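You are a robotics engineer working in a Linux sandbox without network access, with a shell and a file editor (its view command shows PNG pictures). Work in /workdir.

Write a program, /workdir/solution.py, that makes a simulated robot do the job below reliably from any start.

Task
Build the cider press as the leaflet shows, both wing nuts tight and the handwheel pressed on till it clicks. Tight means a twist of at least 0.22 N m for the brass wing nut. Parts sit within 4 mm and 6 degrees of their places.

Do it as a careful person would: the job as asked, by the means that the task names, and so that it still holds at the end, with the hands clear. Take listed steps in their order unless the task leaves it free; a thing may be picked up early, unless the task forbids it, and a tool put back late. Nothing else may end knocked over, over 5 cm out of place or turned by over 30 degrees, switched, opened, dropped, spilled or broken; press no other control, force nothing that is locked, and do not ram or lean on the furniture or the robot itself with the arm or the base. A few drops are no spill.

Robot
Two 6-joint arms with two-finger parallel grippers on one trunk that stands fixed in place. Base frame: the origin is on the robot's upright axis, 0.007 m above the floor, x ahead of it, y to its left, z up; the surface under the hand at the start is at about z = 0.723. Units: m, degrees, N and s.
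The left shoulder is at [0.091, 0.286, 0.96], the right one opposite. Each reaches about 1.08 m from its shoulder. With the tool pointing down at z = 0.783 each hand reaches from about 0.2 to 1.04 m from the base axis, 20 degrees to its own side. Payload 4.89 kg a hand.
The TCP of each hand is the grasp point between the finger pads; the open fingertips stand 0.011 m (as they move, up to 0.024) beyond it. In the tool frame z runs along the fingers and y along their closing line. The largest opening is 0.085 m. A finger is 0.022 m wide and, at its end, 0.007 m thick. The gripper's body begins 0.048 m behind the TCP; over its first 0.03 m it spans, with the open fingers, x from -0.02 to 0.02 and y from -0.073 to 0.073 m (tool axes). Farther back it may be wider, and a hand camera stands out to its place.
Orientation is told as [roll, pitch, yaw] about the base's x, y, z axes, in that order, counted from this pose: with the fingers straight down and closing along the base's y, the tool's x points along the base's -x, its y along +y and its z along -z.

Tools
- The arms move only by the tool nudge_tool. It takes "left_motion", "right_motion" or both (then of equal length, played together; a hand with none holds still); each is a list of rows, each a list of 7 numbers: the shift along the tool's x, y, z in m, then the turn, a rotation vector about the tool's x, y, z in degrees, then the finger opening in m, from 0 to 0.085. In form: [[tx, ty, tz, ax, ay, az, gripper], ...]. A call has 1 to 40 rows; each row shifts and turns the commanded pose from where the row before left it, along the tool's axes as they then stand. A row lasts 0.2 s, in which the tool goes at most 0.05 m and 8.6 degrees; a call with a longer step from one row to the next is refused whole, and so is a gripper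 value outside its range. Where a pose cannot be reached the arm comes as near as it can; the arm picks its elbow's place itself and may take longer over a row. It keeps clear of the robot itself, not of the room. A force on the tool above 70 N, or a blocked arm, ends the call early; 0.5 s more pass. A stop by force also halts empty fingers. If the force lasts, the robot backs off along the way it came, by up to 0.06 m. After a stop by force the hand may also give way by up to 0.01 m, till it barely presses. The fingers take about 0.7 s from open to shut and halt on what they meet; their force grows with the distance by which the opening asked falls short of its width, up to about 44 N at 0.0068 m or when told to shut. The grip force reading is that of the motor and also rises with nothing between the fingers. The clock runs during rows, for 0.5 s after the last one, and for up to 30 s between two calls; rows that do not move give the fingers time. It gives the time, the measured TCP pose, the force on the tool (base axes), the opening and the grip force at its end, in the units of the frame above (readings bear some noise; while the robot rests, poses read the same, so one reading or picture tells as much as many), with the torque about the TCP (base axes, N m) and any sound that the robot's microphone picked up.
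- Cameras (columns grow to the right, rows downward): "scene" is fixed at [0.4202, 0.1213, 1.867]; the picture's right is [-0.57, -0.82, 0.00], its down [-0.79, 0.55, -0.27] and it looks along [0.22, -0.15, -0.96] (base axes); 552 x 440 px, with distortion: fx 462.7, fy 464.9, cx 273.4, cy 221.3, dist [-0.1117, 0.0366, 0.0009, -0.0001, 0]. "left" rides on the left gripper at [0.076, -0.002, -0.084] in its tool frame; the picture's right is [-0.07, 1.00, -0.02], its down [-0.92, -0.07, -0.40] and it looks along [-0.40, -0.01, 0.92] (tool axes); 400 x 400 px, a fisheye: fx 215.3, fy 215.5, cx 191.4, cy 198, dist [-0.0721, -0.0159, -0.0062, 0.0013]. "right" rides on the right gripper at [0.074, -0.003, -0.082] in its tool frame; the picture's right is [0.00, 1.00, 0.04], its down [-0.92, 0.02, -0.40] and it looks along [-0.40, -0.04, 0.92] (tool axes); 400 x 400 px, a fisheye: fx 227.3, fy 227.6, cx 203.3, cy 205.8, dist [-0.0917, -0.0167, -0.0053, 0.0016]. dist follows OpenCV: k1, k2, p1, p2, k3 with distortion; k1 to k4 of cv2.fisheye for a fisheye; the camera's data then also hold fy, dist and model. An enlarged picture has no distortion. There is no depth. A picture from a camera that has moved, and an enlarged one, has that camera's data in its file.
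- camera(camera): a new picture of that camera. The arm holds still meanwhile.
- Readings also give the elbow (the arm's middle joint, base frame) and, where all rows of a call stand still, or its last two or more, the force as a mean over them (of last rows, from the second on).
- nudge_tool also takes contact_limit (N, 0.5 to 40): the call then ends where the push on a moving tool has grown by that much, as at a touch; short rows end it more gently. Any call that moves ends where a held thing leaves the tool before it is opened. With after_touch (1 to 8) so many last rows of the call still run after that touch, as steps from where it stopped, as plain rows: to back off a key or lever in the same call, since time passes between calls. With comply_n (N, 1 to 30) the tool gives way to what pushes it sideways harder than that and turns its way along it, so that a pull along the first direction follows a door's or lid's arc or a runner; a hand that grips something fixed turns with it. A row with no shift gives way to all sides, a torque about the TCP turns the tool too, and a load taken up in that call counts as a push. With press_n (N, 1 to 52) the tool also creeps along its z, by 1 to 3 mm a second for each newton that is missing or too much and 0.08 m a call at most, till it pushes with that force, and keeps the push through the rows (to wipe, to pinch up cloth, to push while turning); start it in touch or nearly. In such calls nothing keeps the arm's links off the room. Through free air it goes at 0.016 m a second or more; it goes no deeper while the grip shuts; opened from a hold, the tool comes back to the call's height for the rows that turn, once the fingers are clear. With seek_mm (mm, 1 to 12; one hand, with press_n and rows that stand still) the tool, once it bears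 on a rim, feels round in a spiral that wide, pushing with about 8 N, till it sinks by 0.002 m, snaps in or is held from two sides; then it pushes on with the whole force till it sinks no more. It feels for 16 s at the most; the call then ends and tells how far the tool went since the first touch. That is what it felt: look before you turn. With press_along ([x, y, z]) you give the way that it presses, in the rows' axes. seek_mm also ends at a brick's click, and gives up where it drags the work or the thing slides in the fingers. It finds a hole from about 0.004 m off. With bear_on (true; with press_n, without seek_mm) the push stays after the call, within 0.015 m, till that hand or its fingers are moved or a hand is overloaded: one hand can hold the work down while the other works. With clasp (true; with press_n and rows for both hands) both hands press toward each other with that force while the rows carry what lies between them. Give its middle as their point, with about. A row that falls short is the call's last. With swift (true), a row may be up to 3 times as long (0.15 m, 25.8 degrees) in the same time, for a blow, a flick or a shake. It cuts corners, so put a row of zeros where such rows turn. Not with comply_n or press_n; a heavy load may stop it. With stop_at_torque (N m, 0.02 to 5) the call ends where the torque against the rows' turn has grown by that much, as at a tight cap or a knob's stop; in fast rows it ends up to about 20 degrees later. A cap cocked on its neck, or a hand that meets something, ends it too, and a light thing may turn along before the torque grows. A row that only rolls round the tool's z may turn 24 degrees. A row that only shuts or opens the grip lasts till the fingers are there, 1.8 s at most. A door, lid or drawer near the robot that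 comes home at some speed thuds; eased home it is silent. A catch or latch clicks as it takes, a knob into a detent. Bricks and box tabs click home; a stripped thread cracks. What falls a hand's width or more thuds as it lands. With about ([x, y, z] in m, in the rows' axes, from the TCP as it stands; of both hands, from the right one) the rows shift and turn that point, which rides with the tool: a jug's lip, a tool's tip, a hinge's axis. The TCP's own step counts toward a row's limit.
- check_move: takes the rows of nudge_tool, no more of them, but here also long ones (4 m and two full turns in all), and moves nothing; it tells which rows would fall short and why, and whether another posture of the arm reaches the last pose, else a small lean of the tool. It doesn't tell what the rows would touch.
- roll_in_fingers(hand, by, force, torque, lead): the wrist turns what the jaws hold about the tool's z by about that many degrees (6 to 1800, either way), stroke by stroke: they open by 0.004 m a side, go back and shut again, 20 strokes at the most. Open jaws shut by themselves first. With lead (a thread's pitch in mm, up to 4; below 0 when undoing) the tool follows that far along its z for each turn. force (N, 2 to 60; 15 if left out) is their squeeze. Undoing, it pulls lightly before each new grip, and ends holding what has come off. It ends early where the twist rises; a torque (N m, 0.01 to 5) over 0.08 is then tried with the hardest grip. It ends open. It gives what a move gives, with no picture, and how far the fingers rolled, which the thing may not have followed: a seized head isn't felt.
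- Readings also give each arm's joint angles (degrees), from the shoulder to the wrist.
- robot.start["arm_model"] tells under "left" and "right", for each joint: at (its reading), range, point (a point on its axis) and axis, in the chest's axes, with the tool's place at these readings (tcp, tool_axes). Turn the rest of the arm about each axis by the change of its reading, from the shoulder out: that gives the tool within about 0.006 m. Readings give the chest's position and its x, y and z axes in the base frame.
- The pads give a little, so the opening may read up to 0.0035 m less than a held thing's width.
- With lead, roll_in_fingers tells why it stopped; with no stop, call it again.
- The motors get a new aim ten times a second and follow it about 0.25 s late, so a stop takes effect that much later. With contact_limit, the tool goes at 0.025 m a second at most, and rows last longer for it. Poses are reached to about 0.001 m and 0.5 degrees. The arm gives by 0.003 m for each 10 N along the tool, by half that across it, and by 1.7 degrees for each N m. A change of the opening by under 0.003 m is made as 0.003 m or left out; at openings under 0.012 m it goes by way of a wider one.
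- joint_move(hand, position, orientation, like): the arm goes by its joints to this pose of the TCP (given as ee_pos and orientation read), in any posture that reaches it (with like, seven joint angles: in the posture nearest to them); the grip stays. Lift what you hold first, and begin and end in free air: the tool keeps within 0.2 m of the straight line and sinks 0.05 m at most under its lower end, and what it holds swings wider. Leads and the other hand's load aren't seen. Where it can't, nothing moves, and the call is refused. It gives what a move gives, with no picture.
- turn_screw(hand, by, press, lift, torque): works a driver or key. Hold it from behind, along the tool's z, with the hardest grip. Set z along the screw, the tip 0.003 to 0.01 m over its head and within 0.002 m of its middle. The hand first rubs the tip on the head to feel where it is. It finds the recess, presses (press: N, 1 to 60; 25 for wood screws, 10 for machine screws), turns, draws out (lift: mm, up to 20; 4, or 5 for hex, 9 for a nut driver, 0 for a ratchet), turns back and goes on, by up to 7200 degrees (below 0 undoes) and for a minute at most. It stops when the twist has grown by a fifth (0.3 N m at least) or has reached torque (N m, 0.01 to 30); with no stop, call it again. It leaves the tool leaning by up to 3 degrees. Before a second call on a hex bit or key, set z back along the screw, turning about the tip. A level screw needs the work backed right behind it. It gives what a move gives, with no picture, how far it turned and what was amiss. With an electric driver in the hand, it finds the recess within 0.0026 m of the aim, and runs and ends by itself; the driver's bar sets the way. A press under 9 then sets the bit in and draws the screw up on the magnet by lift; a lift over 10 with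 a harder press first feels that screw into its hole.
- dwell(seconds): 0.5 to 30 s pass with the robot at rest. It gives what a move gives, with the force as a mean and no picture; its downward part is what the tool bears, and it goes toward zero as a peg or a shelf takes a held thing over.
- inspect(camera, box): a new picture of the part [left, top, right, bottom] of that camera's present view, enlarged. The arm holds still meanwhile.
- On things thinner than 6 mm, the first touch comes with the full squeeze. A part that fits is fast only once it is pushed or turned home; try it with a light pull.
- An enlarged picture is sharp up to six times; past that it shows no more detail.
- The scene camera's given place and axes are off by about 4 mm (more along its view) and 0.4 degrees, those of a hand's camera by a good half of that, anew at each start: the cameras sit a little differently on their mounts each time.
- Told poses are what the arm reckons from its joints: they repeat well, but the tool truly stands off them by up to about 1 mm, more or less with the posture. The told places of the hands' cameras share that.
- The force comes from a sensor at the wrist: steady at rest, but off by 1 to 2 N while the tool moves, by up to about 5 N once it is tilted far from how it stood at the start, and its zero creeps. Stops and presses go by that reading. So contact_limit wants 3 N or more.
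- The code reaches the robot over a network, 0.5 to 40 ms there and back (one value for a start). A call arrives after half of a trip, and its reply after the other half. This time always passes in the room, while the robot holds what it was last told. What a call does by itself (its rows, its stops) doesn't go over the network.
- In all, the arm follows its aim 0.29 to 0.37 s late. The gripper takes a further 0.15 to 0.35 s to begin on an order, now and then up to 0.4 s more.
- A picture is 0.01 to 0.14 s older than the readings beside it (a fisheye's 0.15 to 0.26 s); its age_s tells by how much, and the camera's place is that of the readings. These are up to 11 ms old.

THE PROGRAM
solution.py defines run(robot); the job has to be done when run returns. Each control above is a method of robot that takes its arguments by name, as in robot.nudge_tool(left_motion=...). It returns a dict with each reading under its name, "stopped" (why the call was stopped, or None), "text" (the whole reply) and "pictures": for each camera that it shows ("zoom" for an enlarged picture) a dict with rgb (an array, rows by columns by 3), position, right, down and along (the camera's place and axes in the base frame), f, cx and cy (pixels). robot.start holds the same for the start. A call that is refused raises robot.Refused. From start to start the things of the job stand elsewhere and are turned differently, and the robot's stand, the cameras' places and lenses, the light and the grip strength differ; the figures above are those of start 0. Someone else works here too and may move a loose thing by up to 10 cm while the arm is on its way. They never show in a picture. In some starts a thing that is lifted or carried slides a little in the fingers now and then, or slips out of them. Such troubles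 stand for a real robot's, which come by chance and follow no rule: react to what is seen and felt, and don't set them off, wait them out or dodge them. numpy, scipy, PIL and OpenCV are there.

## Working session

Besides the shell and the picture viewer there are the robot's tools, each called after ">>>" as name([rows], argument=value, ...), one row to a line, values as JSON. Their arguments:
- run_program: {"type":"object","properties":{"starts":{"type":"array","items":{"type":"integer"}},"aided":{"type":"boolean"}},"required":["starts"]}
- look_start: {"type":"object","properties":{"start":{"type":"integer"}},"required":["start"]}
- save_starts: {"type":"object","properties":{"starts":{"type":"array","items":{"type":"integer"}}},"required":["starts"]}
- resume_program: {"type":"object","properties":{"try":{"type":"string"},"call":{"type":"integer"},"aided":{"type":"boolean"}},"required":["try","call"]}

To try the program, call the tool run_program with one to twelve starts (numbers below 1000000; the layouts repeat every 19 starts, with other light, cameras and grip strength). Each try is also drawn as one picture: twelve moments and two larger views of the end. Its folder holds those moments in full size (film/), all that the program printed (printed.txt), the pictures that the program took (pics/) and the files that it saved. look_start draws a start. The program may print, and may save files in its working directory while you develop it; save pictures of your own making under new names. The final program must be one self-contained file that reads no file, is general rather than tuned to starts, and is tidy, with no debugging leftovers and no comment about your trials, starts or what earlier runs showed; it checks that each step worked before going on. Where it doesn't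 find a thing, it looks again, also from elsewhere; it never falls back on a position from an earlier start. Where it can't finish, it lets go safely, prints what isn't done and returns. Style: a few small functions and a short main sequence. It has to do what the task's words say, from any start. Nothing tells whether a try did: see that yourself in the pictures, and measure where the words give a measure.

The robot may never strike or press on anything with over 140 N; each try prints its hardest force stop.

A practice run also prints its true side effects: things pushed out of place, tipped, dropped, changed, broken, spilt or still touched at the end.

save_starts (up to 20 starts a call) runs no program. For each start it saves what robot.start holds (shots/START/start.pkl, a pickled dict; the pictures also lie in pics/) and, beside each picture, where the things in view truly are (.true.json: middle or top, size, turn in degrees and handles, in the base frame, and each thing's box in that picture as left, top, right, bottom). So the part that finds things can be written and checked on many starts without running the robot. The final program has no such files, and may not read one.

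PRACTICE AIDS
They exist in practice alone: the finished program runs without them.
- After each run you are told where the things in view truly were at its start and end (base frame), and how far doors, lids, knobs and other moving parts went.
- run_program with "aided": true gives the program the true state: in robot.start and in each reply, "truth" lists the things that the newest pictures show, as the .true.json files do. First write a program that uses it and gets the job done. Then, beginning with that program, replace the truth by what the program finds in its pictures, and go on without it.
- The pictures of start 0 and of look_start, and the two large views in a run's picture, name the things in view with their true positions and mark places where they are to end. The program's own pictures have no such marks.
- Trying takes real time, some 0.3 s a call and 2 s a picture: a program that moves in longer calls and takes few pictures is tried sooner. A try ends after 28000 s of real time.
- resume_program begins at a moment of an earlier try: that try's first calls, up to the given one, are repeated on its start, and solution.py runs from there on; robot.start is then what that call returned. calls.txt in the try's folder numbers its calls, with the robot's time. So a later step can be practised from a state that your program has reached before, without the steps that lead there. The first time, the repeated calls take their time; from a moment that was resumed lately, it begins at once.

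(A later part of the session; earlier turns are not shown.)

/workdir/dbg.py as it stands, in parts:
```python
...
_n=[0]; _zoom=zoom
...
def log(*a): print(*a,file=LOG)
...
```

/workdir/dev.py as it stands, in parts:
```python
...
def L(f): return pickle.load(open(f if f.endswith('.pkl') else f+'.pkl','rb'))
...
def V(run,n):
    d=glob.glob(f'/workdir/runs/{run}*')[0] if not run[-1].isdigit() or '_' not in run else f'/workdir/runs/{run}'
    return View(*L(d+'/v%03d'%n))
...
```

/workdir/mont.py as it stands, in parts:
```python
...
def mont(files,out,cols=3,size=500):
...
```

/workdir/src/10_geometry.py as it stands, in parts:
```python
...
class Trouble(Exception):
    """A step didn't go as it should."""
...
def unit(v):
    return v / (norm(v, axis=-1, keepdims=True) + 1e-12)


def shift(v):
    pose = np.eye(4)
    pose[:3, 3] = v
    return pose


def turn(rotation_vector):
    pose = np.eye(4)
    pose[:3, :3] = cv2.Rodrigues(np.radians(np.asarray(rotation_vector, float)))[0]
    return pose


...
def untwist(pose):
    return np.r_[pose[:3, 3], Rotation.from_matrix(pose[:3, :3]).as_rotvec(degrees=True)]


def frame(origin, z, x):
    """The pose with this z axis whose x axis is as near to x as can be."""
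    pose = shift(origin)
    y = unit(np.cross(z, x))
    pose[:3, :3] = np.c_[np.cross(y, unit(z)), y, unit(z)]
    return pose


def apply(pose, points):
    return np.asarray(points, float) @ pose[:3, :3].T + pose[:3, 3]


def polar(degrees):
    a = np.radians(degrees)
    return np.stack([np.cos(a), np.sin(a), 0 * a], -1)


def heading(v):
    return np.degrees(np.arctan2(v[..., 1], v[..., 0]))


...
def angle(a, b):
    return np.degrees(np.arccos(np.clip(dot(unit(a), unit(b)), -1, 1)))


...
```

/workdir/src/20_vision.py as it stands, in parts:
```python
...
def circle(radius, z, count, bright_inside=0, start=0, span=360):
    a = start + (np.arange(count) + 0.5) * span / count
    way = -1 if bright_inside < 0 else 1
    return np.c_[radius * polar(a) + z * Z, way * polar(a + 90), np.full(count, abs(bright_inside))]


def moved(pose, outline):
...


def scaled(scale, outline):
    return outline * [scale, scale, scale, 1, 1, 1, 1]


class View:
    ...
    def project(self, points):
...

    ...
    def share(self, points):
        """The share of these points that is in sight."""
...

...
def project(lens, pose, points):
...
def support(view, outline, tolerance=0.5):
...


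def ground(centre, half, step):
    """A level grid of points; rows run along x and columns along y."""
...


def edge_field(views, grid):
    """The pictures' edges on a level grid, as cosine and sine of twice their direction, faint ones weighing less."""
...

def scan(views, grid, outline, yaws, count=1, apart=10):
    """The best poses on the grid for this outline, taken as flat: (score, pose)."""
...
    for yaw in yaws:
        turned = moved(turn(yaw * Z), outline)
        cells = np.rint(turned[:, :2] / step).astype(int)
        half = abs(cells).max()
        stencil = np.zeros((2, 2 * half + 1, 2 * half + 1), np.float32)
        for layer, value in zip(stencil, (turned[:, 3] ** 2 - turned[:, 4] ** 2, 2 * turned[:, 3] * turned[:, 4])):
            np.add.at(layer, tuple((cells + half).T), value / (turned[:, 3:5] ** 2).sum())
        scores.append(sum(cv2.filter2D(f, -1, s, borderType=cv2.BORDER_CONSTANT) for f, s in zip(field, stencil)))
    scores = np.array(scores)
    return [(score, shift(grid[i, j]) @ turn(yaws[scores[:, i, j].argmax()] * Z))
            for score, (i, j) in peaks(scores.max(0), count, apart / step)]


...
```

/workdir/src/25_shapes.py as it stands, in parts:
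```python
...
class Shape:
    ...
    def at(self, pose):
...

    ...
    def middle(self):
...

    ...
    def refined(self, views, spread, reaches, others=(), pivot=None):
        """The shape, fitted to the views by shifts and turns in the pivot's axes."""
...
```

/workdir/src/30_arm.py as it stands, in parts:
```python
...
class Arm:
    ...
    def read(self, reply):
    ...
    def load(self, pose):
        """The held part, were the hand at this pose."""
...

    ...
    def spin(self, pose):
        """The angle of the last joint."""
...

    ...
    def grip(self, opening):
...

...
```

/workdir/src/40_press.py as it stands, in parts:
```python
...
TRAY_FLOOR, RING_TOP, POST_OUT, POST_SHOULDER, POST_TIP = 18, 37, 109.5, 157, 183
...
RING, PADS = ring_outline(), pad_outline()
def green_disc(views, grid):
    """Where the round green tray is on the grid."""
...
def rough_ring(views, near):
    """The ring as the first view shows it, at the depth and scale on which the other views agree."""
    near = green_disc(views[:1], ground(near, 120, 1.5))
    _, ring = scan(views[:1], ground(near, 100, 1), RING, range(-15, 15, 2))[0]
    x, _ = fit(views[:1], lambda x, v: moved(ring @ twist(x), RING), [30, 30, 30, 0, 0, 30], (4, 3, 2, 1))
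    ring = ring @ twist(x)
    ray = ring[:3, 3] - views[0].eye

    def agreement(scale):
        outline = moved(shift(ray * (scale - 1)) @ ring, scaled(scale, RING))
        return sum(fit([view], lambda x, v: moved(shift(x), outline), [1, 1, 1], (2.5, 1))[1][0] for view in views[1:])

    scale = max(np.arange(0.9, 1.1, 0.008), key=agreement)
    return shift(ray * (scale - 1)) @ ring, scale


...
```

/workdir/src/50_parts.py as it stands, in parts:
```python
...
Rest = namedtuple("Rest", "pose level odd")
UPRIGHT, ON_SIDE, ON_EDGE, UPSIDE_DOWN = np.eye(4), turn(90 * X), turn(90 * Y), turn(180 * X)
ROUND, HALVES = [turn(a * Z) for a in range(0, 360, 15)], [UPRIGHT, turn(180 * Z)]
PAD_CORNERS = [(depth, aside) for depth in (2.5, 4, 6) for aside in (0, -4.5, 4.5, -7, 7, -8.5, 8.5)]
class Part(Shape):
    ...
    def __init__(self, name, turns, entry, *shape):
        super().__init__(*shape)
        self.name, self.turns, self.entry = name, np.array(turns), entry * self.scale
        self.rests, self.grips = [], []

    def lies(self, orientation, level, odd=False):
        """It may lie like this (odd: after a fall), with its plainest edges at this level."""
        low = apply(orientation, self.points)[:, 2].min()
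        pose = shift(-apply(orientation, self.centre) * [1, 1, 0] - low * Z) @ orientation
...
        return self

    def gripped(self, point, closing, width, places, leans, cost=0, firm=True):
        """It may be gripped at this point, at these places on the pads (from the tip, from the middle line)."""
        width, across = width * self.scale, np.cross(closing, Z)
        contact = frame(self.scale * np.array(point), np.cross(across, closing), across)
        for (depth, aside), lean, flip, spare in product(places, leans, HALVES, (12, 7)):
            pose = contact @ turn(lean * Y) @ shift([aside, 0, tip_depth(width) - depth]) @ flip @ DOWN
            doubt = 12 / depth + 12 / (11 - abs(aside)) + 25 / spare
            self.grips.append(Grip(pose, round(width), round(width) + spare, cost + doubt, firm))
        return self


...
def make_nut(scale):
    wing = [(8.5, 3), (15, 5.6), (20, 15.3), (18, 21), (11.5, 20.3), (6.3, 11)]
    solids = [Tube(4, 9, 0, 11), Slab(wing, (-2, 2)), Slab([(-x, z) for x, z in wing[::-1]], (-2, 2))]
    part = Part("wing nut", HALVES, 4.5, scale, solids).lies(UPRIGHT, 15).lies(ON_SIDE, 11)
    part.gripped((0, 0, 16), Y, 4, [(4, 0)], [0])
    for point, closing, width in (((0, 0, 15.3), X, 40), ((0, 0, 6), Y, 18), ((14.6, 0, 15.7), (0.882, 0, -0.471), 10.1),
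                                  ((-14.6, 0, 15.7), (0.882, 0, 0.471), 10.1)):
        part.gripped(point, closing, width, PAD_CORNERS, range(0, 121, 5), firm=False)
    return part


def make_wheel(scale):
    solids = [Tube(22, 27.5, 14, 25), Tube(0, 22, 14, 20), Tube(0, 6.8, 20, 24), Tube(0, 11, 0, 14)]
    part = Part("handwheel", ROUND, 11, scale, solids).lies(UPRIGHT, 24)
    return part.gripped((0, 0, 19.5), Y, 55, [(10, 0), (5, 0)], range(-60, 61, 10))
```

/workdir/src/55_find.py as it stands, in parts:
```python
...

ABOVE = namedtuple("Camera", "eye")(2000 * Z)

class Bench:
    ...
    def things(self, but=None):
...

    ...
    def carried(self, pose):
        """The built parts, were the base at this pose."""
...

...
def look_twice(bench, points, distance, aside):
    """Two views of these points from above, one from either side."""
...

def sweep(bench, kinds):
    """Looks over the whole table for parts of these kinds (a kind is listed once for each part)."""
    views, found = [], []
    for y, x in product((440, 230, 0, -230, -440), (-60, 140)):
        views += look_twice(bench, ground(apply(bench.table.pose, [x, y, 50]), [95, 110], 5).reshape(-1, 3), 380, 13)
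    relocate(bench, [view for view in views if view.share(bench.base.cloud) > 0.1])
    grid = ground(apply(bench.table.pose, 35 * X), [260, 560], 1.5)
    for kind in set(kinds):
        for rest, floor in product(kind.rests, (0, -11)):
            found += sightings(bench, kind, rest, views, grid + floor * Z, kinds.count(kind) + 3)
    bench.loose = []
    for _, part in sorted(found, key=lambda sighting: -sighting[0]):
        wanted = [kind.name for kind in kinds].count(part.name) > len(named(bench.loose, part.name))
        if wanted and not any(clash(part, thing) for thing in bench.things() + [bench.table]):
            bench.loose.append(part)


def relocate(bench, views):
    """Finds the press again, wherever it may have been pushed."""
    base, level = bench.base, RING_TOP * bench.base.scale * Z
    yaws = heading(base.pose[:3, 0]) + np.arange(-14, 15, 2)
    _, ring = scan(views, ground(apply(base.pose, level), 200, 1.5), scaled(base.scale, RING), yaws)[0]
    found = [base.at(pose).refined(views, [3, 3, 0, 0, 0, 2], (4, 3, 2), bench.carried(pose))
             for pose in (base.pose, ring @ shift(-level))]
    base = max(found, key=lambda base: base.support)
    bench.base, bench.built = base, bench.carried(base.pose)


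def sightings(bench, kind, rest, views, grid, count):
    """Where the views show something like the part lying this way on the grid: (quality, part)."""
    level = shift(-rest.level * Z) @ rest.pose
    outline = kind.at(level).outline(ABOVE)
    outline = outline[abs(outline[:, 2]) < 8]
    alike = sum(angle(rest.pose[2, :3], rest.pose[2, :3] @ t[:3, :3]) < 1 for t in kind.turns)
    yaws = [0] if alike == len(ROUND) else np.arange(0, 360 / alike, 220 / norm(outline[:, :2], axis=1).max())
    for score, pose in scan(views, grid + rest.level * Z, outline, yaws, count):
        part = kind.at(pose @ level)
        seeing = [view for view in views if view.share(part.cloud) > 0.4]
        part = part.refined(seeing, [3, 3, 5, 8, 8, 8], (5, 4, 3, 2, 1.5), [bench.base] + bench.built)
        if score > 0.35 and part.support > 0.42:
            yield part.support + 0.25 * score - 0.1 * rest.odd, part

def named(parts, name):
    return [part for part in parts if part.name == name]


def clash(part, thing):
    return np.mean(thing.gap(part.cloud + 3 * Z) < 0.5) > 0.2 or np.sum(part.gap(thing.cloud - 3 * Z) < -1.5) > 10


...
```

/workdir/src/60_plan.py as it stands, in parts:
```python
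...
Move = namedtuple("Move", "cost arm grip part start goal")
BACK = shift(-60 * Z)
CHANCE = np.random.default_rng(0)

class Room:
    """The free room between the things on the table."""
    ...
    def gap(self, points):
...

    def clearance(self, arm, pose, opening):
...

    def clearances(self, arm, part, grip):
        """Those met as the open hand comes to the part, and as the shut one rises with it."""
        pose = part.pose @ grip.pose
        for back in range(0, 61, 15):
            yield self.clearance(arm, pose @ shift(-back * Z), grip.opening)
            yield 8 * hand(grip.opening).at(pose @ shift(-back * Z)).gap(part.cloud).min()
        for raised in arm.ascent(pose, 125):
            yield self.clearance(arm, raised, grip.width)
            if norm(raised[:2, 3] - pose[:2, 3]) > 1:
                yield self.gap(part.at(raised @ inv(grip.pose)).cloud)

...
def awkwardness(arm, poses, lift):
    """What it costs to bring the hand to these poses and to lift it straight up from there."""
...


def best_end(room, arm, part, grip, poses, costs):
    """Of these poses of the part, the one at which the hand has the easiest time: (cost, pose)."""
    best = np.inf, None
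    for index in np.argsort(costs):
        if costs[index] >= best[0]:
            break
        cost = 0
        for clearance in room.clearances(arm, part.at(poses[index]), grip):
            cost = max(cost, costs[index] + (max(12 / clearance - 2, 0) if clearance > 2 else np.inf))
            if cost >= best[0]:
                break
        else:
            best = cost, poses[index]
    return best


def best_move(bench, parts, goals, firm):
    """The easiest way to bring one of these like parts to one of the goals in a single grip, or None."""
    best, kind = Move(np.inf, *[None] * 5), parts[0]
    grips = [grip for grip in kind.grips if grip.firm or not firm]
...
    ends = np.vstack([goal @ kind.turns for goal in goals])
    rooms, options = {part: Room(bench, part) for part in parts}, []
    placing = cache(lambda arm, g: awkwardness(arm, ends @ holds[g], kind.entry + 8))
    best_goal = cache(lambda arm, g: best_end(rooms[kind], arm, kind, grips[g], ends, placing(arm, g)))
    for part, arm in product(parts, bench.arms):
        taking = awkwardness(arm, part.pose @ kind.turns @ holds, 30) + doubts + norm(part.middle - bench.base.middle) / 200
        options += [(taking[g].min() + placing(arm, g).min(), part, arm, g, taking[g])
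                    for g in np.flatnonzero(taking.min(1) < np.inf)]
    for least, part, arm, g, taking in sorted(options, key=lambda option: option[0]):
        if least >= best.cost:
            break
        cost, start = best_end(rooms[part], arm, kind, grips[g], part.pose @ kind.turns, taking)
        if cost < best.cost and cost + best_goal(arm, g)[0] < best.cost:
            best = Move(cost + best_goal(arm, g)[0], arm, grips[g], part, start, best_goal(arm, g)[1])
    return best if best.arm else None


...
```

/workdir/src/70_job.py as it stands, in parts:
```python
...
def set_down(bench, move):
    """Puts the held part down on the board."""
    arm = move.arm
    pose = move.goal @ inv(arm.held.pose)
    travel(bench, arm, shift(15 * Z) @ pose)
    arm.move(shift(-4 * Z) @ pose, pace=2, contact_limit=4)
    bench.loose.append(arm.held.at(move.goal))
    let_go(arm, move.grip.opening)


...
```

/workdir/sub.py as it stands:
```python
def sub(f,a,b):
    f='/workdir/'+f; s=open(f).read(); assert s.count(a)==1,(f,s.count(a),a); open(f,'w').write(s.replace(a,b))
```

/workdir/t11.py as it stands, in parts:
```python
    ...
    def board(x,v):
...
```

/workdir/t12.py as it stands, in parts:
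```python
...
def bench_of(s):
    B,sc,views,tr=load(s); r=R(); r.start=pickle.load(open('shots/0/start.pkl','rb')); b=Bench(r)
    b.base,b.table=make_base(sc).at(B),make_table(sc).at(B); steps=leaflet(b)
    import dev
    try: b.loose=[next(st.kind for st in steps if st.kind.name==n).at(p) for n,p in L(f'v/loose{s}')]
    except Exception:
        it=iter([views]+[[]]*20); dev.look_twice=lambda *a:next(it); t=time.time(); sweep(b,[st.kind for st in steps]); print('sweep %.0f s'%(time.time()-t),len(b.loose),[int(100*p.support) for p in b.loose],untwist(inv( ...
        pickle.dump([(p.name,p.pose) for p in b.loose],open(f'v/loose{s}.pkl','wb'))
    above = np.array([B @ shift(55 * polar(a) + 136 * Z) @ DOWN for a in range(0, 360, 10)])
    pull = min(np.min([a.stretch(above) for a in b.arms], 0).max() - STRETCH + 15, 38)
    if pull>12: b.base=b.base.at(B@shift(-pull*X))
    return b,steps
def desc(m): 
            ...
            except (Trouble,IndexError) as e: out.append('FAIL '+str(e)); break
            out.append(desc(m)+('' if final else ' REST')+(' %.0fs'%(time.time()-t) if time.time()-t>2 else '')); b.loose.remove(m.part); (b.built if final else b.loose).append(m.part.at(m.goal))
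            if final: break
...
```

View /workdir/v/m.png

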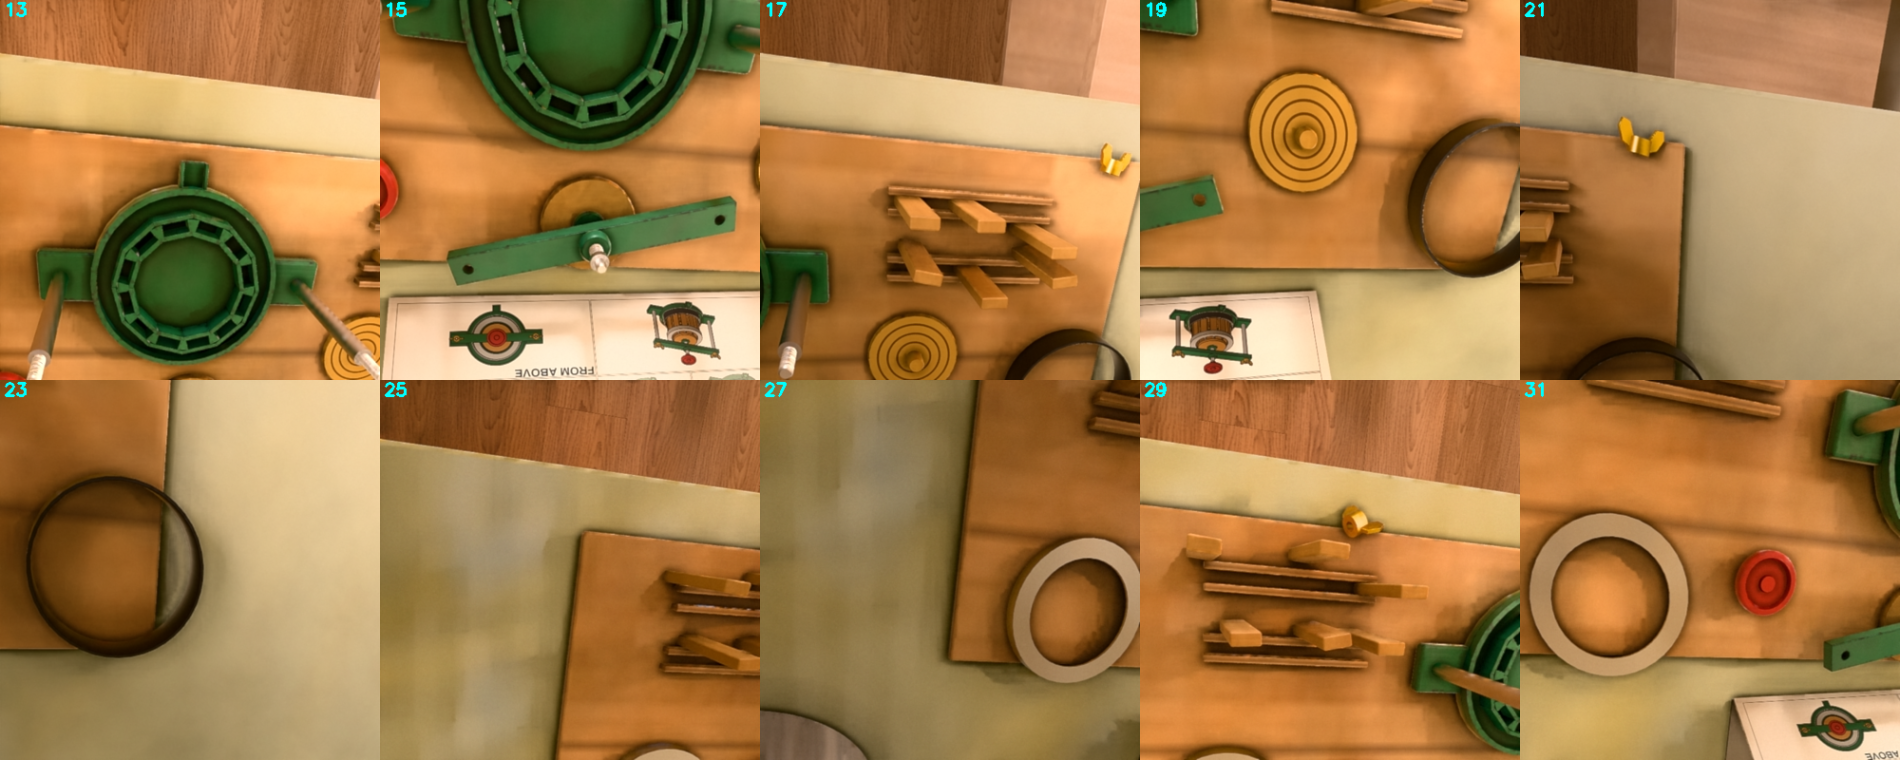

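```bash
cd /workdir && export OMP_NUM_THREADS=1 && python3 - <<'E'
from sub import sub
sub('src/20_vision.py','def scan(views, grid,','def scan(field, grid,')
sub('src/20_vision.py','step, field, scores = norm(grid[1, 0] - grid[0, 0]), edge_field(views, grid), []','step, scores = norm(grid[1, 0] - grid[0, 0]), []')
sub('src/40_press.py','''    near = green_disc(views[:1], ground(near, 120, 1.5))
    _, ring = scan(views[:1], ground(near, 100, 1), RING''','''    grid = ground(green_disc(views[:1], ground(near, 120, 1.5)), 100, 1)
    _, ring = scan(edge_field(views[:1], grid), grid, RING''')
s=open('src/55_find.py').read()
a=s.index('def sweep('); b=s.index('def named(')
s=s[:a]+'''def sweep(bench, kinds):
    """Looks over the whole table for parts of these kinds (a kind is listed once for each part)."""
    views = []
    for y, x in product((440, 230, 0, -230, -440), (-60, 140)):
        views += look_twice(bench, ground(apply(bench.table.pose, [x, y, 50]), [95, 110], 5).reshape(-1, 3), 380, 13)
    relocate(bench, seeing(views, bench.base, 0.1))
    grid = ground(apply(bench.table.pose, 35 * X), [260, 560], 1.5)
    found = [sighting for kind in dict.fromkeys(kinds) for rest, floor in product(kind.rests, (0, -11))
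             for sighting in sightings(bench, kind, rest, views, grid + floor * Z, kinds.count(kind) + 4)]
    sort_out(bench, kinds, found)
    for kind in dict.fromkeys(kinds):
        if sum(part.support > 0.5 for part in named(bench.loose, kind.name)) < kinds.count(kind):
            found += [tumbled(bench, hint, seeing(views, hint)) for hint in hints(bench, kind, found)]
    sort_out(bench, kinds, found)


def seeing(views, thing, share=0.4):
    return [view for view in views if view.share(thing.cloud) > share]


def relocate(bench, views):
    """Finds the press again, wherever it may have been pushed."""
    base, level = bench.base, RING_TOP * bench.base.scale * Z
    grid, yaws = ground(apply(base.pose, level), 200, 1.5), heading(base.pose[:3, 0]) + np.arange(-14, 15, 2)
    _, ring = scan(edge_field(views, grid), grid, scaled(base.scale, RING), yaws)[0]
    found = [base.at(pose).refined(views, [3, 3, 0, 0, 0, 2], (4, 3, 2), bench.carried(pose))
             for pose in (base.pose, ring @ shift(-level))]
    base = max(found, key=lambda base: base.support)
    bench.base, bench.built = base, bench.carried(base.pose)


def sightings(bench, kind, rest, views, grid, count):
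    """Where the views show something like the part lying this way on the grid."""
    level, grid = shift(-rest.level * Z) @ rest.pose, grid + rest.level * Z
    outline = kind.at(level).outline(ABOVE)
    outline = outline[abs(outline[:, 2]) < 8]
    alike = sum(angle(rest.pose[2, :3], rest.pose[2, :3] @ t[:3, :3]) < 1 for t in kind.turns)
    yaws = [0] if alike == len(ROUND) else np.arange(0, 360 / alike, 220 / norm(outline[:, :2], axis=1).max())
    for score, pose in scan(edge_field(views, grid), grid, outline, yaws, count):
        part = kind.at(pose @ level)
        part = part.refined(seeing(views, part), [3, 3, 5, 8, 8, 8], (5, 4, 3, 2, 1.5), [bench.base] + bench.built)
        yield Sighting(part, score, rest.odd)


def sort_out(bench, kinds, found):
    """Takes the best sightings that don't stand in each other as the loose parts."""
    bench.loose = []
    for part, score, odd in sorted(found, key=lambda s: 0.1 * s.odd - s.part.support - 0.25 * s.score):
        if score > 0.35 and part.support > 0.45 and len(named(bench.loose, part.name)) < len(named(kinds, part.name)):
            if not any(clash(part, thing) for thing in bench.things() + [bench.table] * odd):
                bench.loose.append(part)


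def hints(bench, kind, found):
    """Poor sightings of this kind, on the table and in places where no well seen part lies."""
    known, places = [part for part in bench.loose if part.support > 0.5], []
    for part, _, _ in sorted(found, key=lambda sighting: -sighting.score):
        if part.name == kind.name and -8 < bench.table.gap(part.middle[None], 60)[0] < 60:
            if all(thing.gap(part.cloud).mean() > 10 for thing in known + places):
                places.append(part)
    return places[:5]


def tumbled(bench, hint, views):
    """A sighting of the part lying any way up near the hint."""
    size, found = norm(hint.half), [Sighting(hint, 0, True)]
    grid = ground(np.zeros(3), 1.8 * size, size / 30)
    rolls = [0] if len(hint.turns) == len(ROUND) else range(0, 180, 20)
    lies = [turn(tip * X) @ turn(roll * Z) @ shift(-hint.centre) for tip in range(10, 180, 20) for roll in rolls]
    outlines = [hint.at(lie).outline(ABOVE) for lie in lies]
    for view in sorted(views, key=lambda view: -view.share(hint.middle + grid.reshape(-1, 3)))[:2]:
        plane = frame(hint.middle, view.eye - hint.middle, X)
        field = edge_field([view], apply(plane, grid))
        guesses = [(*scan(field, grid, outline, range(0, 360, 10))[0], lie) for outline, lie in zip(outlines, lies)]
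        for score, pose, lie in sorted(guesses, key=lambda guess: -guess[0])[:6]:
            found.append(Sighting(in_depth(bench, hint.at(plane @ pose @ lie), view, views), score, True))
    return max(found, key=lambda sighting: sighting.part.support)


def in_depth(bench, part, view, views):
    """Moves a part that one view shows along its line of sight till the other views show it too."""
    press = [bench.base] + bench.built
    part = part.refined([view], [3, 3, 3, 8, 8, 8], (3, 2), press)
    outlines = [(v, part.outline(v)) for v in views]
    lifts = [shift(way * unit(view.eye - part.middle)) for way in range(-20, 41, 2)]
    lift = max(lifts, key=lambda lift: sum(support(v, moved(lift, outline), 1) for v, outline in outlines))
    return part.at(lift @ part.pose).refined(views, [3, 3, 5, 12, 12, 12], (3, 3, 2, 1.5), press)


'''+s[b:]
s=s.replace('''ABOVE = namedtuple''','''Sighting = namedtuple("Sighting", "part score odd")
ABOVE = namedtuple''')
open('src/55_find.py','w').write(s)
# nut grips and landings
s=open('src/50_parts.py').read()
a=s.index('    for point, closing, width in (((0, 0, 15.3)'); b=s.index('def make_wheel')
s=s[:a]+'''    for roll, low in ((0, 0), (-14, 2), (14, 2)):
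        part.gripped((0, low, 15.3), polar(roll), 40, PAD_CORNERS, range(0, 151, 10), firm=False)
    for side in (1, -1):
        part.gripped((14.6 * side, 0, 15.7), (0.882, 0, -0.471 * side), 10.1, PAD_CORNERS, range(0, 151, 10), 3, False)
    part.landing = part.floored(turn(20 * X))
    return part


'''+s[b:]
open('src/50_parts.py','w').write(s)
sub('src/50_parts.py','''        low = apply(orientation, self.points)[:, 2].min()
        pose = shift(-apply(orientation, self.centre) * [1, 1, 0] - low * Z) @ orientation
        self.rests.append(Rest(pose, level * self.scale, odd))
        return self
''','''        self.rests.append(Rest(self.floored(orientation), level * self.scale, odd))
        return self

    def floored(self, orientation):
        low = apply(orientation, self.points)[:, 2].min()
        return shift(-apply(orientation, self.centre) * [1, 1, 0] - low * Z) @ orientation
''')
sub('src/50_parts.py','self.rests, self.grips = [], []','self.rests, self.grips, self.landing = [], [], UPRIGHT')
s=open('src/60_plan.py').read()
a=s.index('def best_move(')
s=s[:a]+'''def best_move(bench, parts, grips, goals):
    """The easiest way to bring one of these like parts to one of the goals (pose, cost) in a single grip, or None."""
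    best, kind = Move(np.inf, *[None] * 5), parts[0]
    holds, doubts = np.array([[grip.pose] for grip in grips]), np.array([[grip.cost] for grip in grips])
    ends, tolls = map(np.array, zip(*[(pose @ alike, cost) for pose, cost in goals for alike in kind.turns]))
    rooms, options = {part: Room(bench, part) for part in parts + [None]}, []
    placing = cache(lambda arm, g: awkwardness(arm, ends @ holds[g], kind.entry + 8) + tolls)
    best_goal = cache(lambda arm, g: best_end(rooms[None], arm, kind, grips[g], ends, placing(arm, g)))
    for part, arm in product(parts, bench.arms):
        way = norm(part.middle - ends[tolls.argmin(), :3, 3]) / 100
        taking = awkwardness(arm, part.pose @ kind.turns @ holds, 30) + doubts + way
        options += [(taking[g].min() + placing(arm, g).min(), part, arm, g, taking[g])
                    for g in np.flatnonzero(taking.min(1) < np.inf)]
    for least, part, arm, g, taking in sorted(options, key=lambda option: option[0]):
        if least + 1 >= best.cost:
            break
        cost, start = best_end(rooms[part], arm, kind, grips[g], part.pose @ kind.turns, taking)
        if cost < best.cost and cost + best_goal(arm, g)[0] < best.cost:
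            best = Move(cost + best_goal(arm, g)[0], arm, grips[g], part, start, best_goal(arm, g)[1])
    return best if best.arm else None


def spare_places(bench, kind, lies):
    """Poses in which a part could be put down on a free spot of the board."""
    room = Room(bench)
    spots = [(x, side * y, 0) for x, y in SPARE_SPOTS for side in (1, -1)]
    yaws = [0] if len(kind.turns) == len(ROUND) else range(-165, 180, 30)
    parts = [kind.at(bench.table.pose @ shift(spot) @ turn(yaw * Z) @ lie) for spot, yaw, lie in product(spots, yaws, lies)]
    return [part.pose for part in parts
            if room.tree.query(part.cloud)[0].min() > 12 and room.table.gap(part.cloud + Z).min() > 0]


def onward(bench, kind, start, goal):
    """About what it costs to bring a part from there to the goal with a firm grip."""
    holds = np.array([[grip.pose] for grip in kind.grips if grip.firm and grip.cost < 12])
    return min(sum(awkwardness(arm, pose @ kind.turns @ holds, 30).min(1) for pose in (start, goal)).min()
               for arm in bench.arms)


def plan(bench, parts, goal):
    """The next move toward the goal, and whether it gets there or only to a place from which another grip can."""
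    kind = parts[0]
    direct = best_move(bench, parts, [grip for grip in kind.grips if grip.firm], [(goal, 0)])
    if direct:
        return direct, True
    upright = [(pose, 2 * onward(bench, kind, pose @ inv(kind.landing), goal))
               for pose in spare_places(bench, kind, [kind.landing])]
    lying = [(pose, norm(pose[:3, 3] - goal[:3, 3]) / 100 + 4 * pose[0, 2] + 4)
             for pose in spare_places(bench, kind, [rest.pose for rest in kind.rests[1:]])]
    for places in (upright, lying):
        move = places and best_move(bench, parts, kind.grips, places)
        if move:
            return move, False
    raise Trouble(f"no hand can get at the {kind.name}")


'''
s=s.replace('CHANCE = np.random.default_rng(0)','SPARE_SPOTS = (-70, 135), (-60, 375), (65, 150), (65, 240), (65, 330), (130, 270)')
s=s.replace('yield self.clearance(arm, raised, grip.width)','yield self.clearance(arm, raised, grip.width) + 2')
open('src/60_plan.py','w').write(s)
sub('src/70_job.py','''    bench.loose.append(arm.held.at(move.goal))
''','''    tips_up = angle(move.goal[:3, 2], Z) < 30
    bench.loose.append(arm.held.at(frame(move.goal[:3, 3], Z, move.goal[:3, 0]) if tips_up else move.goal))
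''')
sub('t12.py','append(m.part.at(m.goal))','append(m.part.at(frame(m.goal[:3,3],Z,m.goal[:3,0]) if angle(m.goal[:3,2],Z)<30 else m.goal))')
sub('t12.py',"out.append(desc(m)+","out+=[] if m.cost<10 and final else [desc(m)+")
sub('t12.py',"if time.time()-t>2 else ''));","if time.time()-t>2 else '')];")
sub('t12.py',"[int(100*p.support) for p in b.loose],untwist(inv(B)@b.base.pose))","[int(100*p.support) for p in b.loose[-4:]],[(int(100*p.support),apply(inv(B),p.middle).round(),90-angle(p.pose[:3,:3].T,Z).round()) for p in named(b.loose,'wing nut')])")
E
rm v/loose*; (timeout 570 python3 t12.py 1 2 3 4 6 > v/a.txt 2>&1 &  timeout 570 python3 t12.py 26 18 13 10 9 2>&1 | tail -20; wait; tail -20 v/a.txt)
```

```text
sweep 24 s 19 [66, 58, 66, 62] [(66, array([ -75., -357.,    8.]), array([-13.,  77.,   2.])), (62, array([-105.,  261.,    8.]), array([16., 74., -2.]))]
26 [817.  66.] blL c11 w3 t1/0 | drL c11 w15 t9/10 | oaL c10 w9 t0/0 | scL c31 w15 t30/30 | wiL c26 w39 t32/41 REST 5s | wiR c23 w39 t18/51 REST 3s | haR c12 w54 t17/20
sweep 25 s 19 [60, 58, 59, 52] [(71, array([ -36., -444.,   -4.]), array([-1., 89.,  1.])), (52, array([-128.,  392.,   -1.]), array([ 1., -1., 88.]))]
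18 [800. -25.] blL c12 w3 t6/0 | oaL c10 w10 t0/0 | scR c26 w15 t25/25 | wiL c9 w40 t9/11 REST 3s | wiR c22 w40 t29/40 REST 2s
sweep 26 s 19 [64, 59, 55, 59] [(71, array([189., 226.,   7.]), array([-12.,  78.,   0.])), (59, array([-130., -380.,   -5.]), array([-13.,  77.,  -1.]))]
13 [732. 116.] blL c11 w3 t7/0 | oaR c7 w21 t0/0 REST 26s | wiL c26 w40 t2/71 REST 4s | wiL c11 w4 t0/0 | FAIL no hand can get at the wing nut
sweep 26 s 19 [62, 67, 57, 59] [(72, array([-54., 443.,  -2.]), array([-5., 85.,  1.])), (59, array([  20., -180.,    9.]), array([ 0., 89.,  1.]))]
10 [771. -60.] blL c11 w3 t6/0 | stR c11 w17 t8/0 | scR c14 w26 t10/10 | wiR c21 w40 t19/50 REST 3s | wiR c11 w40 t10/11 REST 3s | wiL c25 w40 t29/40 REST 3s
sweep 27 s 19 [55, 59, 57, 55] [(70, array([-115.,  352.,    7.]), array([-2., 87.,  2.])), (62, array([-113., -316.,    8.]), array([-3., 84., -5.]))]
9 [776.  78.] blL c10 w3 t1/0 | oaL c10 w10 t0/0 | oaR c13 w10 t0/0 2s | scR c16 w27 t30/30 | wiL c20 w41 t28/40 REST 4s | wiR c21 w41 t46/31 REST 3s | wiR c13 w4 t0/0 | haR c11 w57 t7/10
sweep 23 s 19 [64, 62, 51, 53] [(69, array([ -38., -408.,    6.]), array([-10.,  80.,   1.])), (53, array([-105.,  355.,    8.]), array([-14.,  76.,  -1.]))]
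1 [777. 174.] blL c10 w3 t1/0 | oaL c11 w10 t0/0 | stR c11 w17 t0/0 | wiL c20 w40 t34/40 REST 4s | wiR c33 w10 t9/61 REST 8s | wiL c13 w40 t10/11 REST | wiL c10 w4 t0/0 | haR c13 w56 t17/20
sweep 25 s 19 [68, 64, 61, 59] [(71, array([-111.,  420.,   -1.]), array([11., 79.,  1.])), (59, array([-111.,  422.,    8.]), array([ 2., 88.,  0.]))]
2 [812.  67.] blL c12 w3 t7/0 | oaR c15 w9 t1/0 4s | scL c23 w15 t21/20 | wiL c22 w39 t34/41 REST 4s | wiL c30 w39 t14/60 REST 3s | wiR c10 w39 t10/11 REST 2s | haR c11 w54 t8/10
sweep 27 s 19 [59, 57, 58, 51] [(57, array([-113.,  382.,    9.]), array([11., 78.,  2.])), (51, array([244., 127.,   9.]), array([-6., 75., 13.]))]
3 [749.  76.] blL c10 w3 t1/0 | oaL c11 w21 t0/0 REST 18s | wiL c19 w40 t38/31 REST | FAIL no hand can get at the wing nut
sweep 25 s 19 [67, 61, 62, 59] [(62, array([-10., 391.,   6.]), array([-17.,  73.,   1.])), (59, array([  64., -177.,    8.]), array([-19.,  71.,  -2.]))]
4 [798.  32.] blL c12 w3 t7/0 | oaR c10 w10 t0/0 | stR c11 w17 t9/0 | scL c22 w15 t20/20 | wiL c26 w10 t14/61 REST 5s | wiL c13 w40 t10/11 REST 3s | wiR c25 w40 t5/71 REST 3s
sweep 61 s 19 [58, 55, 47, 46] [(64, array([-45., 438.,  -1.]), array([-12.,  78.,  -1.])), (62, array([ 180., -199.,    8.]), array([-3., 87.,  0.]))]
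6 [763. -44.] blL c10 w3 t1/0 | scR c14 w27 t19/20 | wiR c24 w41 t10/60 REST 3s | wiR c13 w41 t10/11 REST 3s | wiL c10 w41 t10/11 REST 3s | wiL c30 w41 t33/40 REST 2s | wiL c12 w41 t0/20 REST | wiR c10 w41 t10/11 REST
```

```bash
cd /workdir && export OMP_NUM_THREADS=1 && python3 - <<'E'
from sub import sub
sub('src/55_find.py','''    return np.mean(thing.gap(part.cloud + 3 * Z) < 0.5) > 0.2 or np.sum(part.gap(thing.cloud - 3 * Z) < -1.5) > 10
''','''    return (np.mean(thing.gap(part.cloud + 3 * Z) < 0.5) > 0.2 or np.sum(part.gap(thing.cloud - 3 * Z) < -1.5) > 10
            or norm(part.middle - thing.middle) < 1.8 * part.half.min())
''')
sub('src/55_find.py','''        yield Sighting(part, score, rest.odd)
''','''        if -6 < bench.table.gap(part.cloud, 60).min() < 60:
            yield Sighting(part, score, rest.odd)
''')
sub('src/55_find.py','''        if part.name == kind.name and -8 < bench.table.gap(part.middle[None], 60)[0] < 60:
            if all(thing.gap(part.cloud).mean() > 10 for thing in known + places):
                places.append(part)
''','''        if part.name == kind.name and all(thing.gap(part.cloud).mean() > 10 for thing in known + places):
            places.append(part)
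''')
sub('src/55_find.py','on the table and in places','in places')
sub('src/50_parts.py','np.cross(closing, Z)','np.cross(closing, Z - 1e-3 * X)')
sub('src/50_parts.py','''    part.landing = part.floored(turn(20 * X))
    return part
''','''    part.landings.append(part.floored(turn(20 * X)))
    return part.gripped((0, 0, 10), Z, 20, [(4, 0), (6, 0)], range(40, 141, 10), 6, False)
''')
sub('src/50_parts.py','self.landing = [], [], UPRIGHT','self.landings = [], [], [UPRIGHT]')
s=open('src/60_plan.py').read()
a=s.index('def plan(')
s=s[:a]+'''def detours(bench, kind, goal):
    """Places to put a part down on its way to the goal, with their costs: first upright ones, then lying ones."""
    yield [(pose, 2 * onward(bench, kind, pose @ inv(landing), goal))
           for landing in kind.landings for pose in spare_places(bench, kind, landing)]
    yield [(pose, norm(pose[:3, 3] - goal[:3, 3]) / 100 + 4 * pose[0, 2] + 4)
           for rest in kind.rests[1:] for pose in spare_places(bench, kind, rest.pose)]


def plan(bench, parts, goal):
    """The next move toward the goal, and whether it gets there or only to a place from which another grip can."""
    parts = sorted(parts, key=lambda part: norm(part.middle - goal[:3, 3]))
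    for limit in (35, 120):
        if move := best_move(bench, parts, [grip for grip in parts[0].grips if grip.firm], [(goal, 0)], limit):
            return move, True
        for part in parts:
            for places in filter(None, detours(bench, part, goal)):
                if move := best_move(bench, [part], part.grips, places, limit):
                    return move, False
    raise Trouble(f"no hand can get at the {parts[0].name}")


'''
open('src/60_plan.py','w').write(s)
sub('src/60_plan.py','def spare_places(bench, kind, lies):','def spare_places(bench, kind, lie):')
sub('src/60_plan.py','for spot, yaw, lie in product(spots, yaws, lies)]','for spot, yaw in product(spots, yaws)]')
sub('src/60_plan.py','parts, grips, goals):','parts, grips, goals, limit):')
sub('src/60_plan.py','Move(np.inf,','Move(limit,')
sub('src/60_plan.py','ends, placing(arm, g)))','ends, placing(arm, g), best.cost))')
sub('src/60_plan.py','kind.turns, taking)','kind.turns, taking, best.cost)')
sub('src/60_plan.py','poses, costs):','poses, costs, limit):')
sub('src/60_plan.py','best = np.inf, None','best = limit, None')
sub('src/60_plan.py','(max(12 / clearance - 2, 0) if clearance > 2 else np.inf))','np.interp(clearance, [-1, 1.5, 2, 3, 6], [120, 30, 4, 2, 0]))')
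E
cat > dbg2.py <<'E'
import traceback
FITS=[]; _quiet=[0]; _t0=time.time()
def wrap(owner,name,before=None,after=None):
    f=owner[name] if isinstance(owner,dict) else getattr(owner,name)
    def g(*a,**k):
        if before: before(*a,**k)
        r=f(*a,**k)
        if after: after(r,*a,**k)
        return r
    if isinstance(owner,dict): owner[name]=g
    else: setattr(owner,name,g)
G=globals(); nm=lambda p:getattr(p,'name','base')
def caller(): return next(f.name for f in traceback.extract_stack()[::-1] if f.name not in ('g','caller','<lambda>','<listcomp>','move','play','go','roll','grip') and not f.name.startswith('_'))
def _ref(r,self,views,spread,reaches,others=(),pivot=None):
    c=caller()
    if c in ('sightings','in_depth'): return
    pv=shift(self.middle) if pivot is None else pivot
    log('  fit',c,nm(self)[:5],[v.n for v in views],'sup %.2f'%r.support,untwist(inv(pv)@r.pose@inv(self.pose)@pv).round(1))
    for v in views: pickle.dump((v.project(r.outline(v,others)[:,:3]),v.project(self.outline(v,others)[:,:3])),open('o%03d.pkl'%v.n,'ab'))
wrap(Shape,'refined',after=_ref)
def _reg(e,view,fixed,others):
    o=np.vstack([t.outline(view,[o for o in fixed+others if o is not t]) for t in fixed]); log('  reg',view.n,e.round(1),'%.2f'%support(view,o))
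    pickle.dump((view.project(o[:,:3]),np.zeros((0,2))),open('o%03d.pkl'%view.n,'ab'))
wrap(G,'register',after=_reg)
_calls=[0]
def _pl(r,arm,poses,**o):
    c=caller(); l=arm.reply; odd=[k[:40] for k in l if 'reach' in k or 'clear' in k or 'short' in k]
    if o or r or odd or l.get('heard') or c=='take': log('  mv',c,arm.name[0],'#%d'%_calls[0],arm.at[:3,3].round(1),'miss',untwist(inv(poses[-1])@arm.at)[[0,1,2,5]].round(1),'F',arm.force,'Tz',arm.torque[2],'w %.1f'%arm.width,(r or '')[:110] if not (r and ('touch' in r or 'contact' in r)) else 'touch',l.get('heard',''),*odd)
wrap(Arm,'play',after=_pl)
def _state(bench,tag):
    pickle.dump(dict(scale=bench.base.scale,table=bench.table.pose,base=bench.base.pose,built=[(p.name,p.pose) for p in bench.built],loose=[(p.name,p.pose) for p in bench.loose],arms=[(a.fix,a.mount,dict(a.lens,rgb=None)) for a in bench.arms],n=_n[0]),open('s%03d.pkl'%_calls[0],'wb'))
def _plan(r,bench,parts,goal):
    m,final=r; a,c=m.start@m.grip.pose,m.goal@m.grip.pose
    if len(parts)==1: log(' plan',m.arm.name,'c%.0f w%d/%d tilt %.0f/%.0f spin %.0f/%.0f'%(m.cost,m.grip.width,m.grip.opening,angle(a[:3,2],-Z),angle(c[:3,2],-Z),m.arm.spin(a),m.arm.spin(c)),'from',untwist(inv(bench.table.pose)@m.start).round(),'FINAL' if final else untwist(inv(bench.table.pose)@m.goal).round())
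wrap(G,'plan',after=_plan)
wrap(G,'fit_part',before=lambda b,s:(log('STEP',len(b.built),s.kind.name,'call',_calls[0],'real %.0f'%(time.time()-_t0)),_state(b,'')))
wrap(G,'sweep',before=lambda b,k:_state(b,''),after=lambda r,b,k:log('SWEEP',_n[0]-19,len(b.loose),'of',len(k),' '.join('%s%d%s'%(p.name[:2],100*p.support,np.rint(np.r_[apply(inv(b.table.pose),p.middle),angle(p.pose[:3,2],Z)]).astype(int).tolist()) for p in b.loose)))
class Counted:
    def __init__(s,r): s._r=r
    def __getattr__(s,n):
        f=getattr(s._r,n)
        if n in ('start','Refused'): return f
        def g(*a,**k): _calls[0]+=1; return f(*a,**k)
        return g
_run=run
def run(robot):
    try: _run(Counted(robot))
    except Exception: log(traceback.format_exc()); raise
    finally: log('END real %.0f'%(time.time()-_t0))
E
cat > ov.py <<'E'
# ov.py RUN COLS SIZE n... : saved zooms with fitted (magenta) and prior (cyan) outlines
from dev import *
a=sys.argv[1:]; d=glob.glob('/workdir/runs/'+a[0])[0]; ims=[]
for n in a[3:]:
    n=int(n); im=cv2.resize(np.asarray(L(d+'/v%03d'%n)[0]['rgb'])[:,:,::-1],None,fx=1.5,fy=1.5,interpolation=cv2.INTER_CUBIC)
    try:
        f=open(d+'/o%03d.pkl'%n,'rb')
        while 1:
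            r,p=pickle.load(f)
            for u,w in np.clip(r,-5000,5000): cv2.circle(im,(int((1.5*u+.25)*16),int((1.5*w+.25)*16)),22,(255,0,255),-1,cv2.LINE_AA,4)
    except (EOFError,FileNotFoundError): pass
    cv2.putText(im,str(n),(4,24),0,.9,(255,255,0),2); ims.append(im)
mont(ims,'/workdir/v/m.png',int(a[1]),int(a[2]))
E
echo './build.sh dbg.py src/90_main.py dbg2.py "$@"' > bd.sh; chmod +x bd.sh; ./bd.sh
```

```text
(no output)
```

>>> run_program(starts=[0,9])

```text
start 0: the program ran to its end; ended at 843 s after 371 calls; force stops 0; side effects: press beam is still touched; picture: runs/018_start0/film.png
truly, at the start (base frame, m): drain plate middle [0.847, 0.181, 0.748], turned -119.0 degrees; black foot hoop middle [0.875, 0.337, 0.751], turned -79.0 degrees; steel top hoop middle [0.831, -0.451, 0.742], turned -153.0 degrees; screw beam middle [0.894, -0.01, 0.78], turned -84.0 degrees; oak stave middle [0.672, 0.188, 0.786], turned 89.0 degrees; oak stave middle [0.673, 0.24, 0.786], turned 88.0 degrees; oak stave middle [0.657, 0.307, 0.786], turned -87.0 degrees; oak stave middle [0.71, 0.194, 0.786], turned -107.0 degrees; oak stave middle [0.713, 0.252, 0.786], turned 76.0 degrees; oak stave middle [0.717, 0.319, 0.786], turned 82.0 degrees; oak stave middle [0.637, -0.205, 0.786], turned 93.0 degrees; oak stave middle [0.641, -0.273, 0.786], turned 92.0 degrees; oak stave middle [0.659, -0.329, 0.786], turned 89.0 degrees; oak stave middle [0.719, -0.228, 0.786], turned 90.0 degrees; oak stave middle [0.718, -0.272, 0.786], turned 85.0 degrees; oak stave middle [0.717, -0.34, 0.786], turned 92.0 degrees
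truly, at the end (base frame, m): drain plate middle [0.735, -0.014, 0.766], turned -118.0 degrees; black foot hoop middle [0.734, -0.013, 0.77], turned -130.0 degrees; steel top hoop middle [0.734, -0.014, 0.85], turned -129.0 degrees; screw beam middle [0.734, -0.013, 0.95], turned -92.0 degrees; oak stave middle [0.789, 0.0, 0.804], turned 104.0 degrees; oak stave middle [0.75, 0.041, 0.804], turned 163.0 degrees; oak stave middle [0.68, 0.003, 0.804], turned 74.0 degrees; oak stave middle [0.776, 0.025, 0.804], turned -46.0 degrees; oak stave middle [0.694, -0.052, 0.804], turned -46.0 degrees; oak stave middle [0.722, 0.041, 0.804], turned 13.0 degrees; oak stave middle [0.774, -0.055, 0.804], turned 44.0 degrees; oak stave middle [0.718, -0.068, 0.804], turned 164.0 degrees; oak stave middle [0.68, -0.027, 0.804], turned 104.0 degrees; oak stave middle [0.789, -0.029, 0.804], turned -106.0 degrees; oak stave middle [0.748, -0.068, 0.804], turned 14.0 degrees; oak stave middle [0.696, 0.028, 0.804], turned -136.0 degrees
Not done: the press isn't where it was

start 9: the program ran to its end; ended at 195 s after 95 calls; force stops 0; side effects: none; picture: runs/018_start9/film.png
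truly, at the start (base frame, m): drain plate middle [0.863, 0.278, 0.753], turned 119.0 degrees; black foot hoop middle [0.935, 0.454, 0.757], turned -21.0 degrees; steel top hoop middle [0.872, -0.335, 0.749], turned -41.0 degrees; screw beam middle [0.927, 0.058, 0.786], turned -109.0 degrees; oak stave middle [0.728, 0.286, 0.792], turned 84.0 degrees; oak stave middle [0.733, 0.33, 0.792], turned 84.0 degrees; oak stave middle [0.756, 0.393, 0.792], turned 85.0 degrees; oak stave middle [0.758, 0.274, 0.792], turned 72.0 degrees; oak stave middle [0.793, 0.338, 0.792], turned 84.0 degrees; oak stave middle [0.815, 0.393, 0.792], turned 85.0 degrees; oak stave middle [0.688, -0.115, 0.792], turned -92.0 degrees; oak stave middle [0.682, -0.174, 0.792], turned 84.0 degrees; oak stave middle [0.676, -0.232, 0.792], turned -93.0 degrees; oak stave middle [0.731, -0.109, 0.792], turned 82.0 degrees; oak stave middle [0.741, -0.18, 0.792], turned 81.0 degrees; oak stave middle [0.707, -0.242, 0.792], turned -81.0 degrees
truly, at the end (base frame, m): drain plate middle [0.864, 0.278, 0.753], turned 115.0 degrees; black foot hoop middle [0.776, 0.077, 0.776], turned -73.0 degrees; steel top hoop middle [0.872, -0.335, 0.749], turned -41.0 degrees; screw beam middle [0.927, 0.058, 0.786], turned -109.0 degrees; oak stave middle [0.728, 0.286, 0.792], turned 84.0 degrees; oak stave middle [0.733, 0.33, 0.792], turned 84.0 degrees; oak stave middle [0.756, 0.393, 0.792], turned 85.0 degrees; oak stave middle [0.758, 0.274, 0.792], turned 72.0 degrees; oak stave middle [0.793, 0.338, 0.792], turned 84.0 degrees; oak stave middle [0.815, 0.393, 0.792], turned 85.0 degrees; oak stave middle [0.688, -0.115, 0.792], turned -92.0 degrees; oak stave middle [0.682, -0.174, 0.792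], turned 84.0 degrees; oak stave middle [0.676, -0.232, 0.792], turned -93.0 degrees; oak stave middle [0.731, -0.109, 0.792], turned 82.0 degrees; oak stave middle [0.741, -0.18, 0.792], turned 81.0 degrees; oak stave middle [0.707, -0.242, 0.792], turned -81.0 degrees
Not done: the left hand didn't arrive (stopped in row 8 (left hand): the held thing left the tool; the commanded pose is now the measured one)
```

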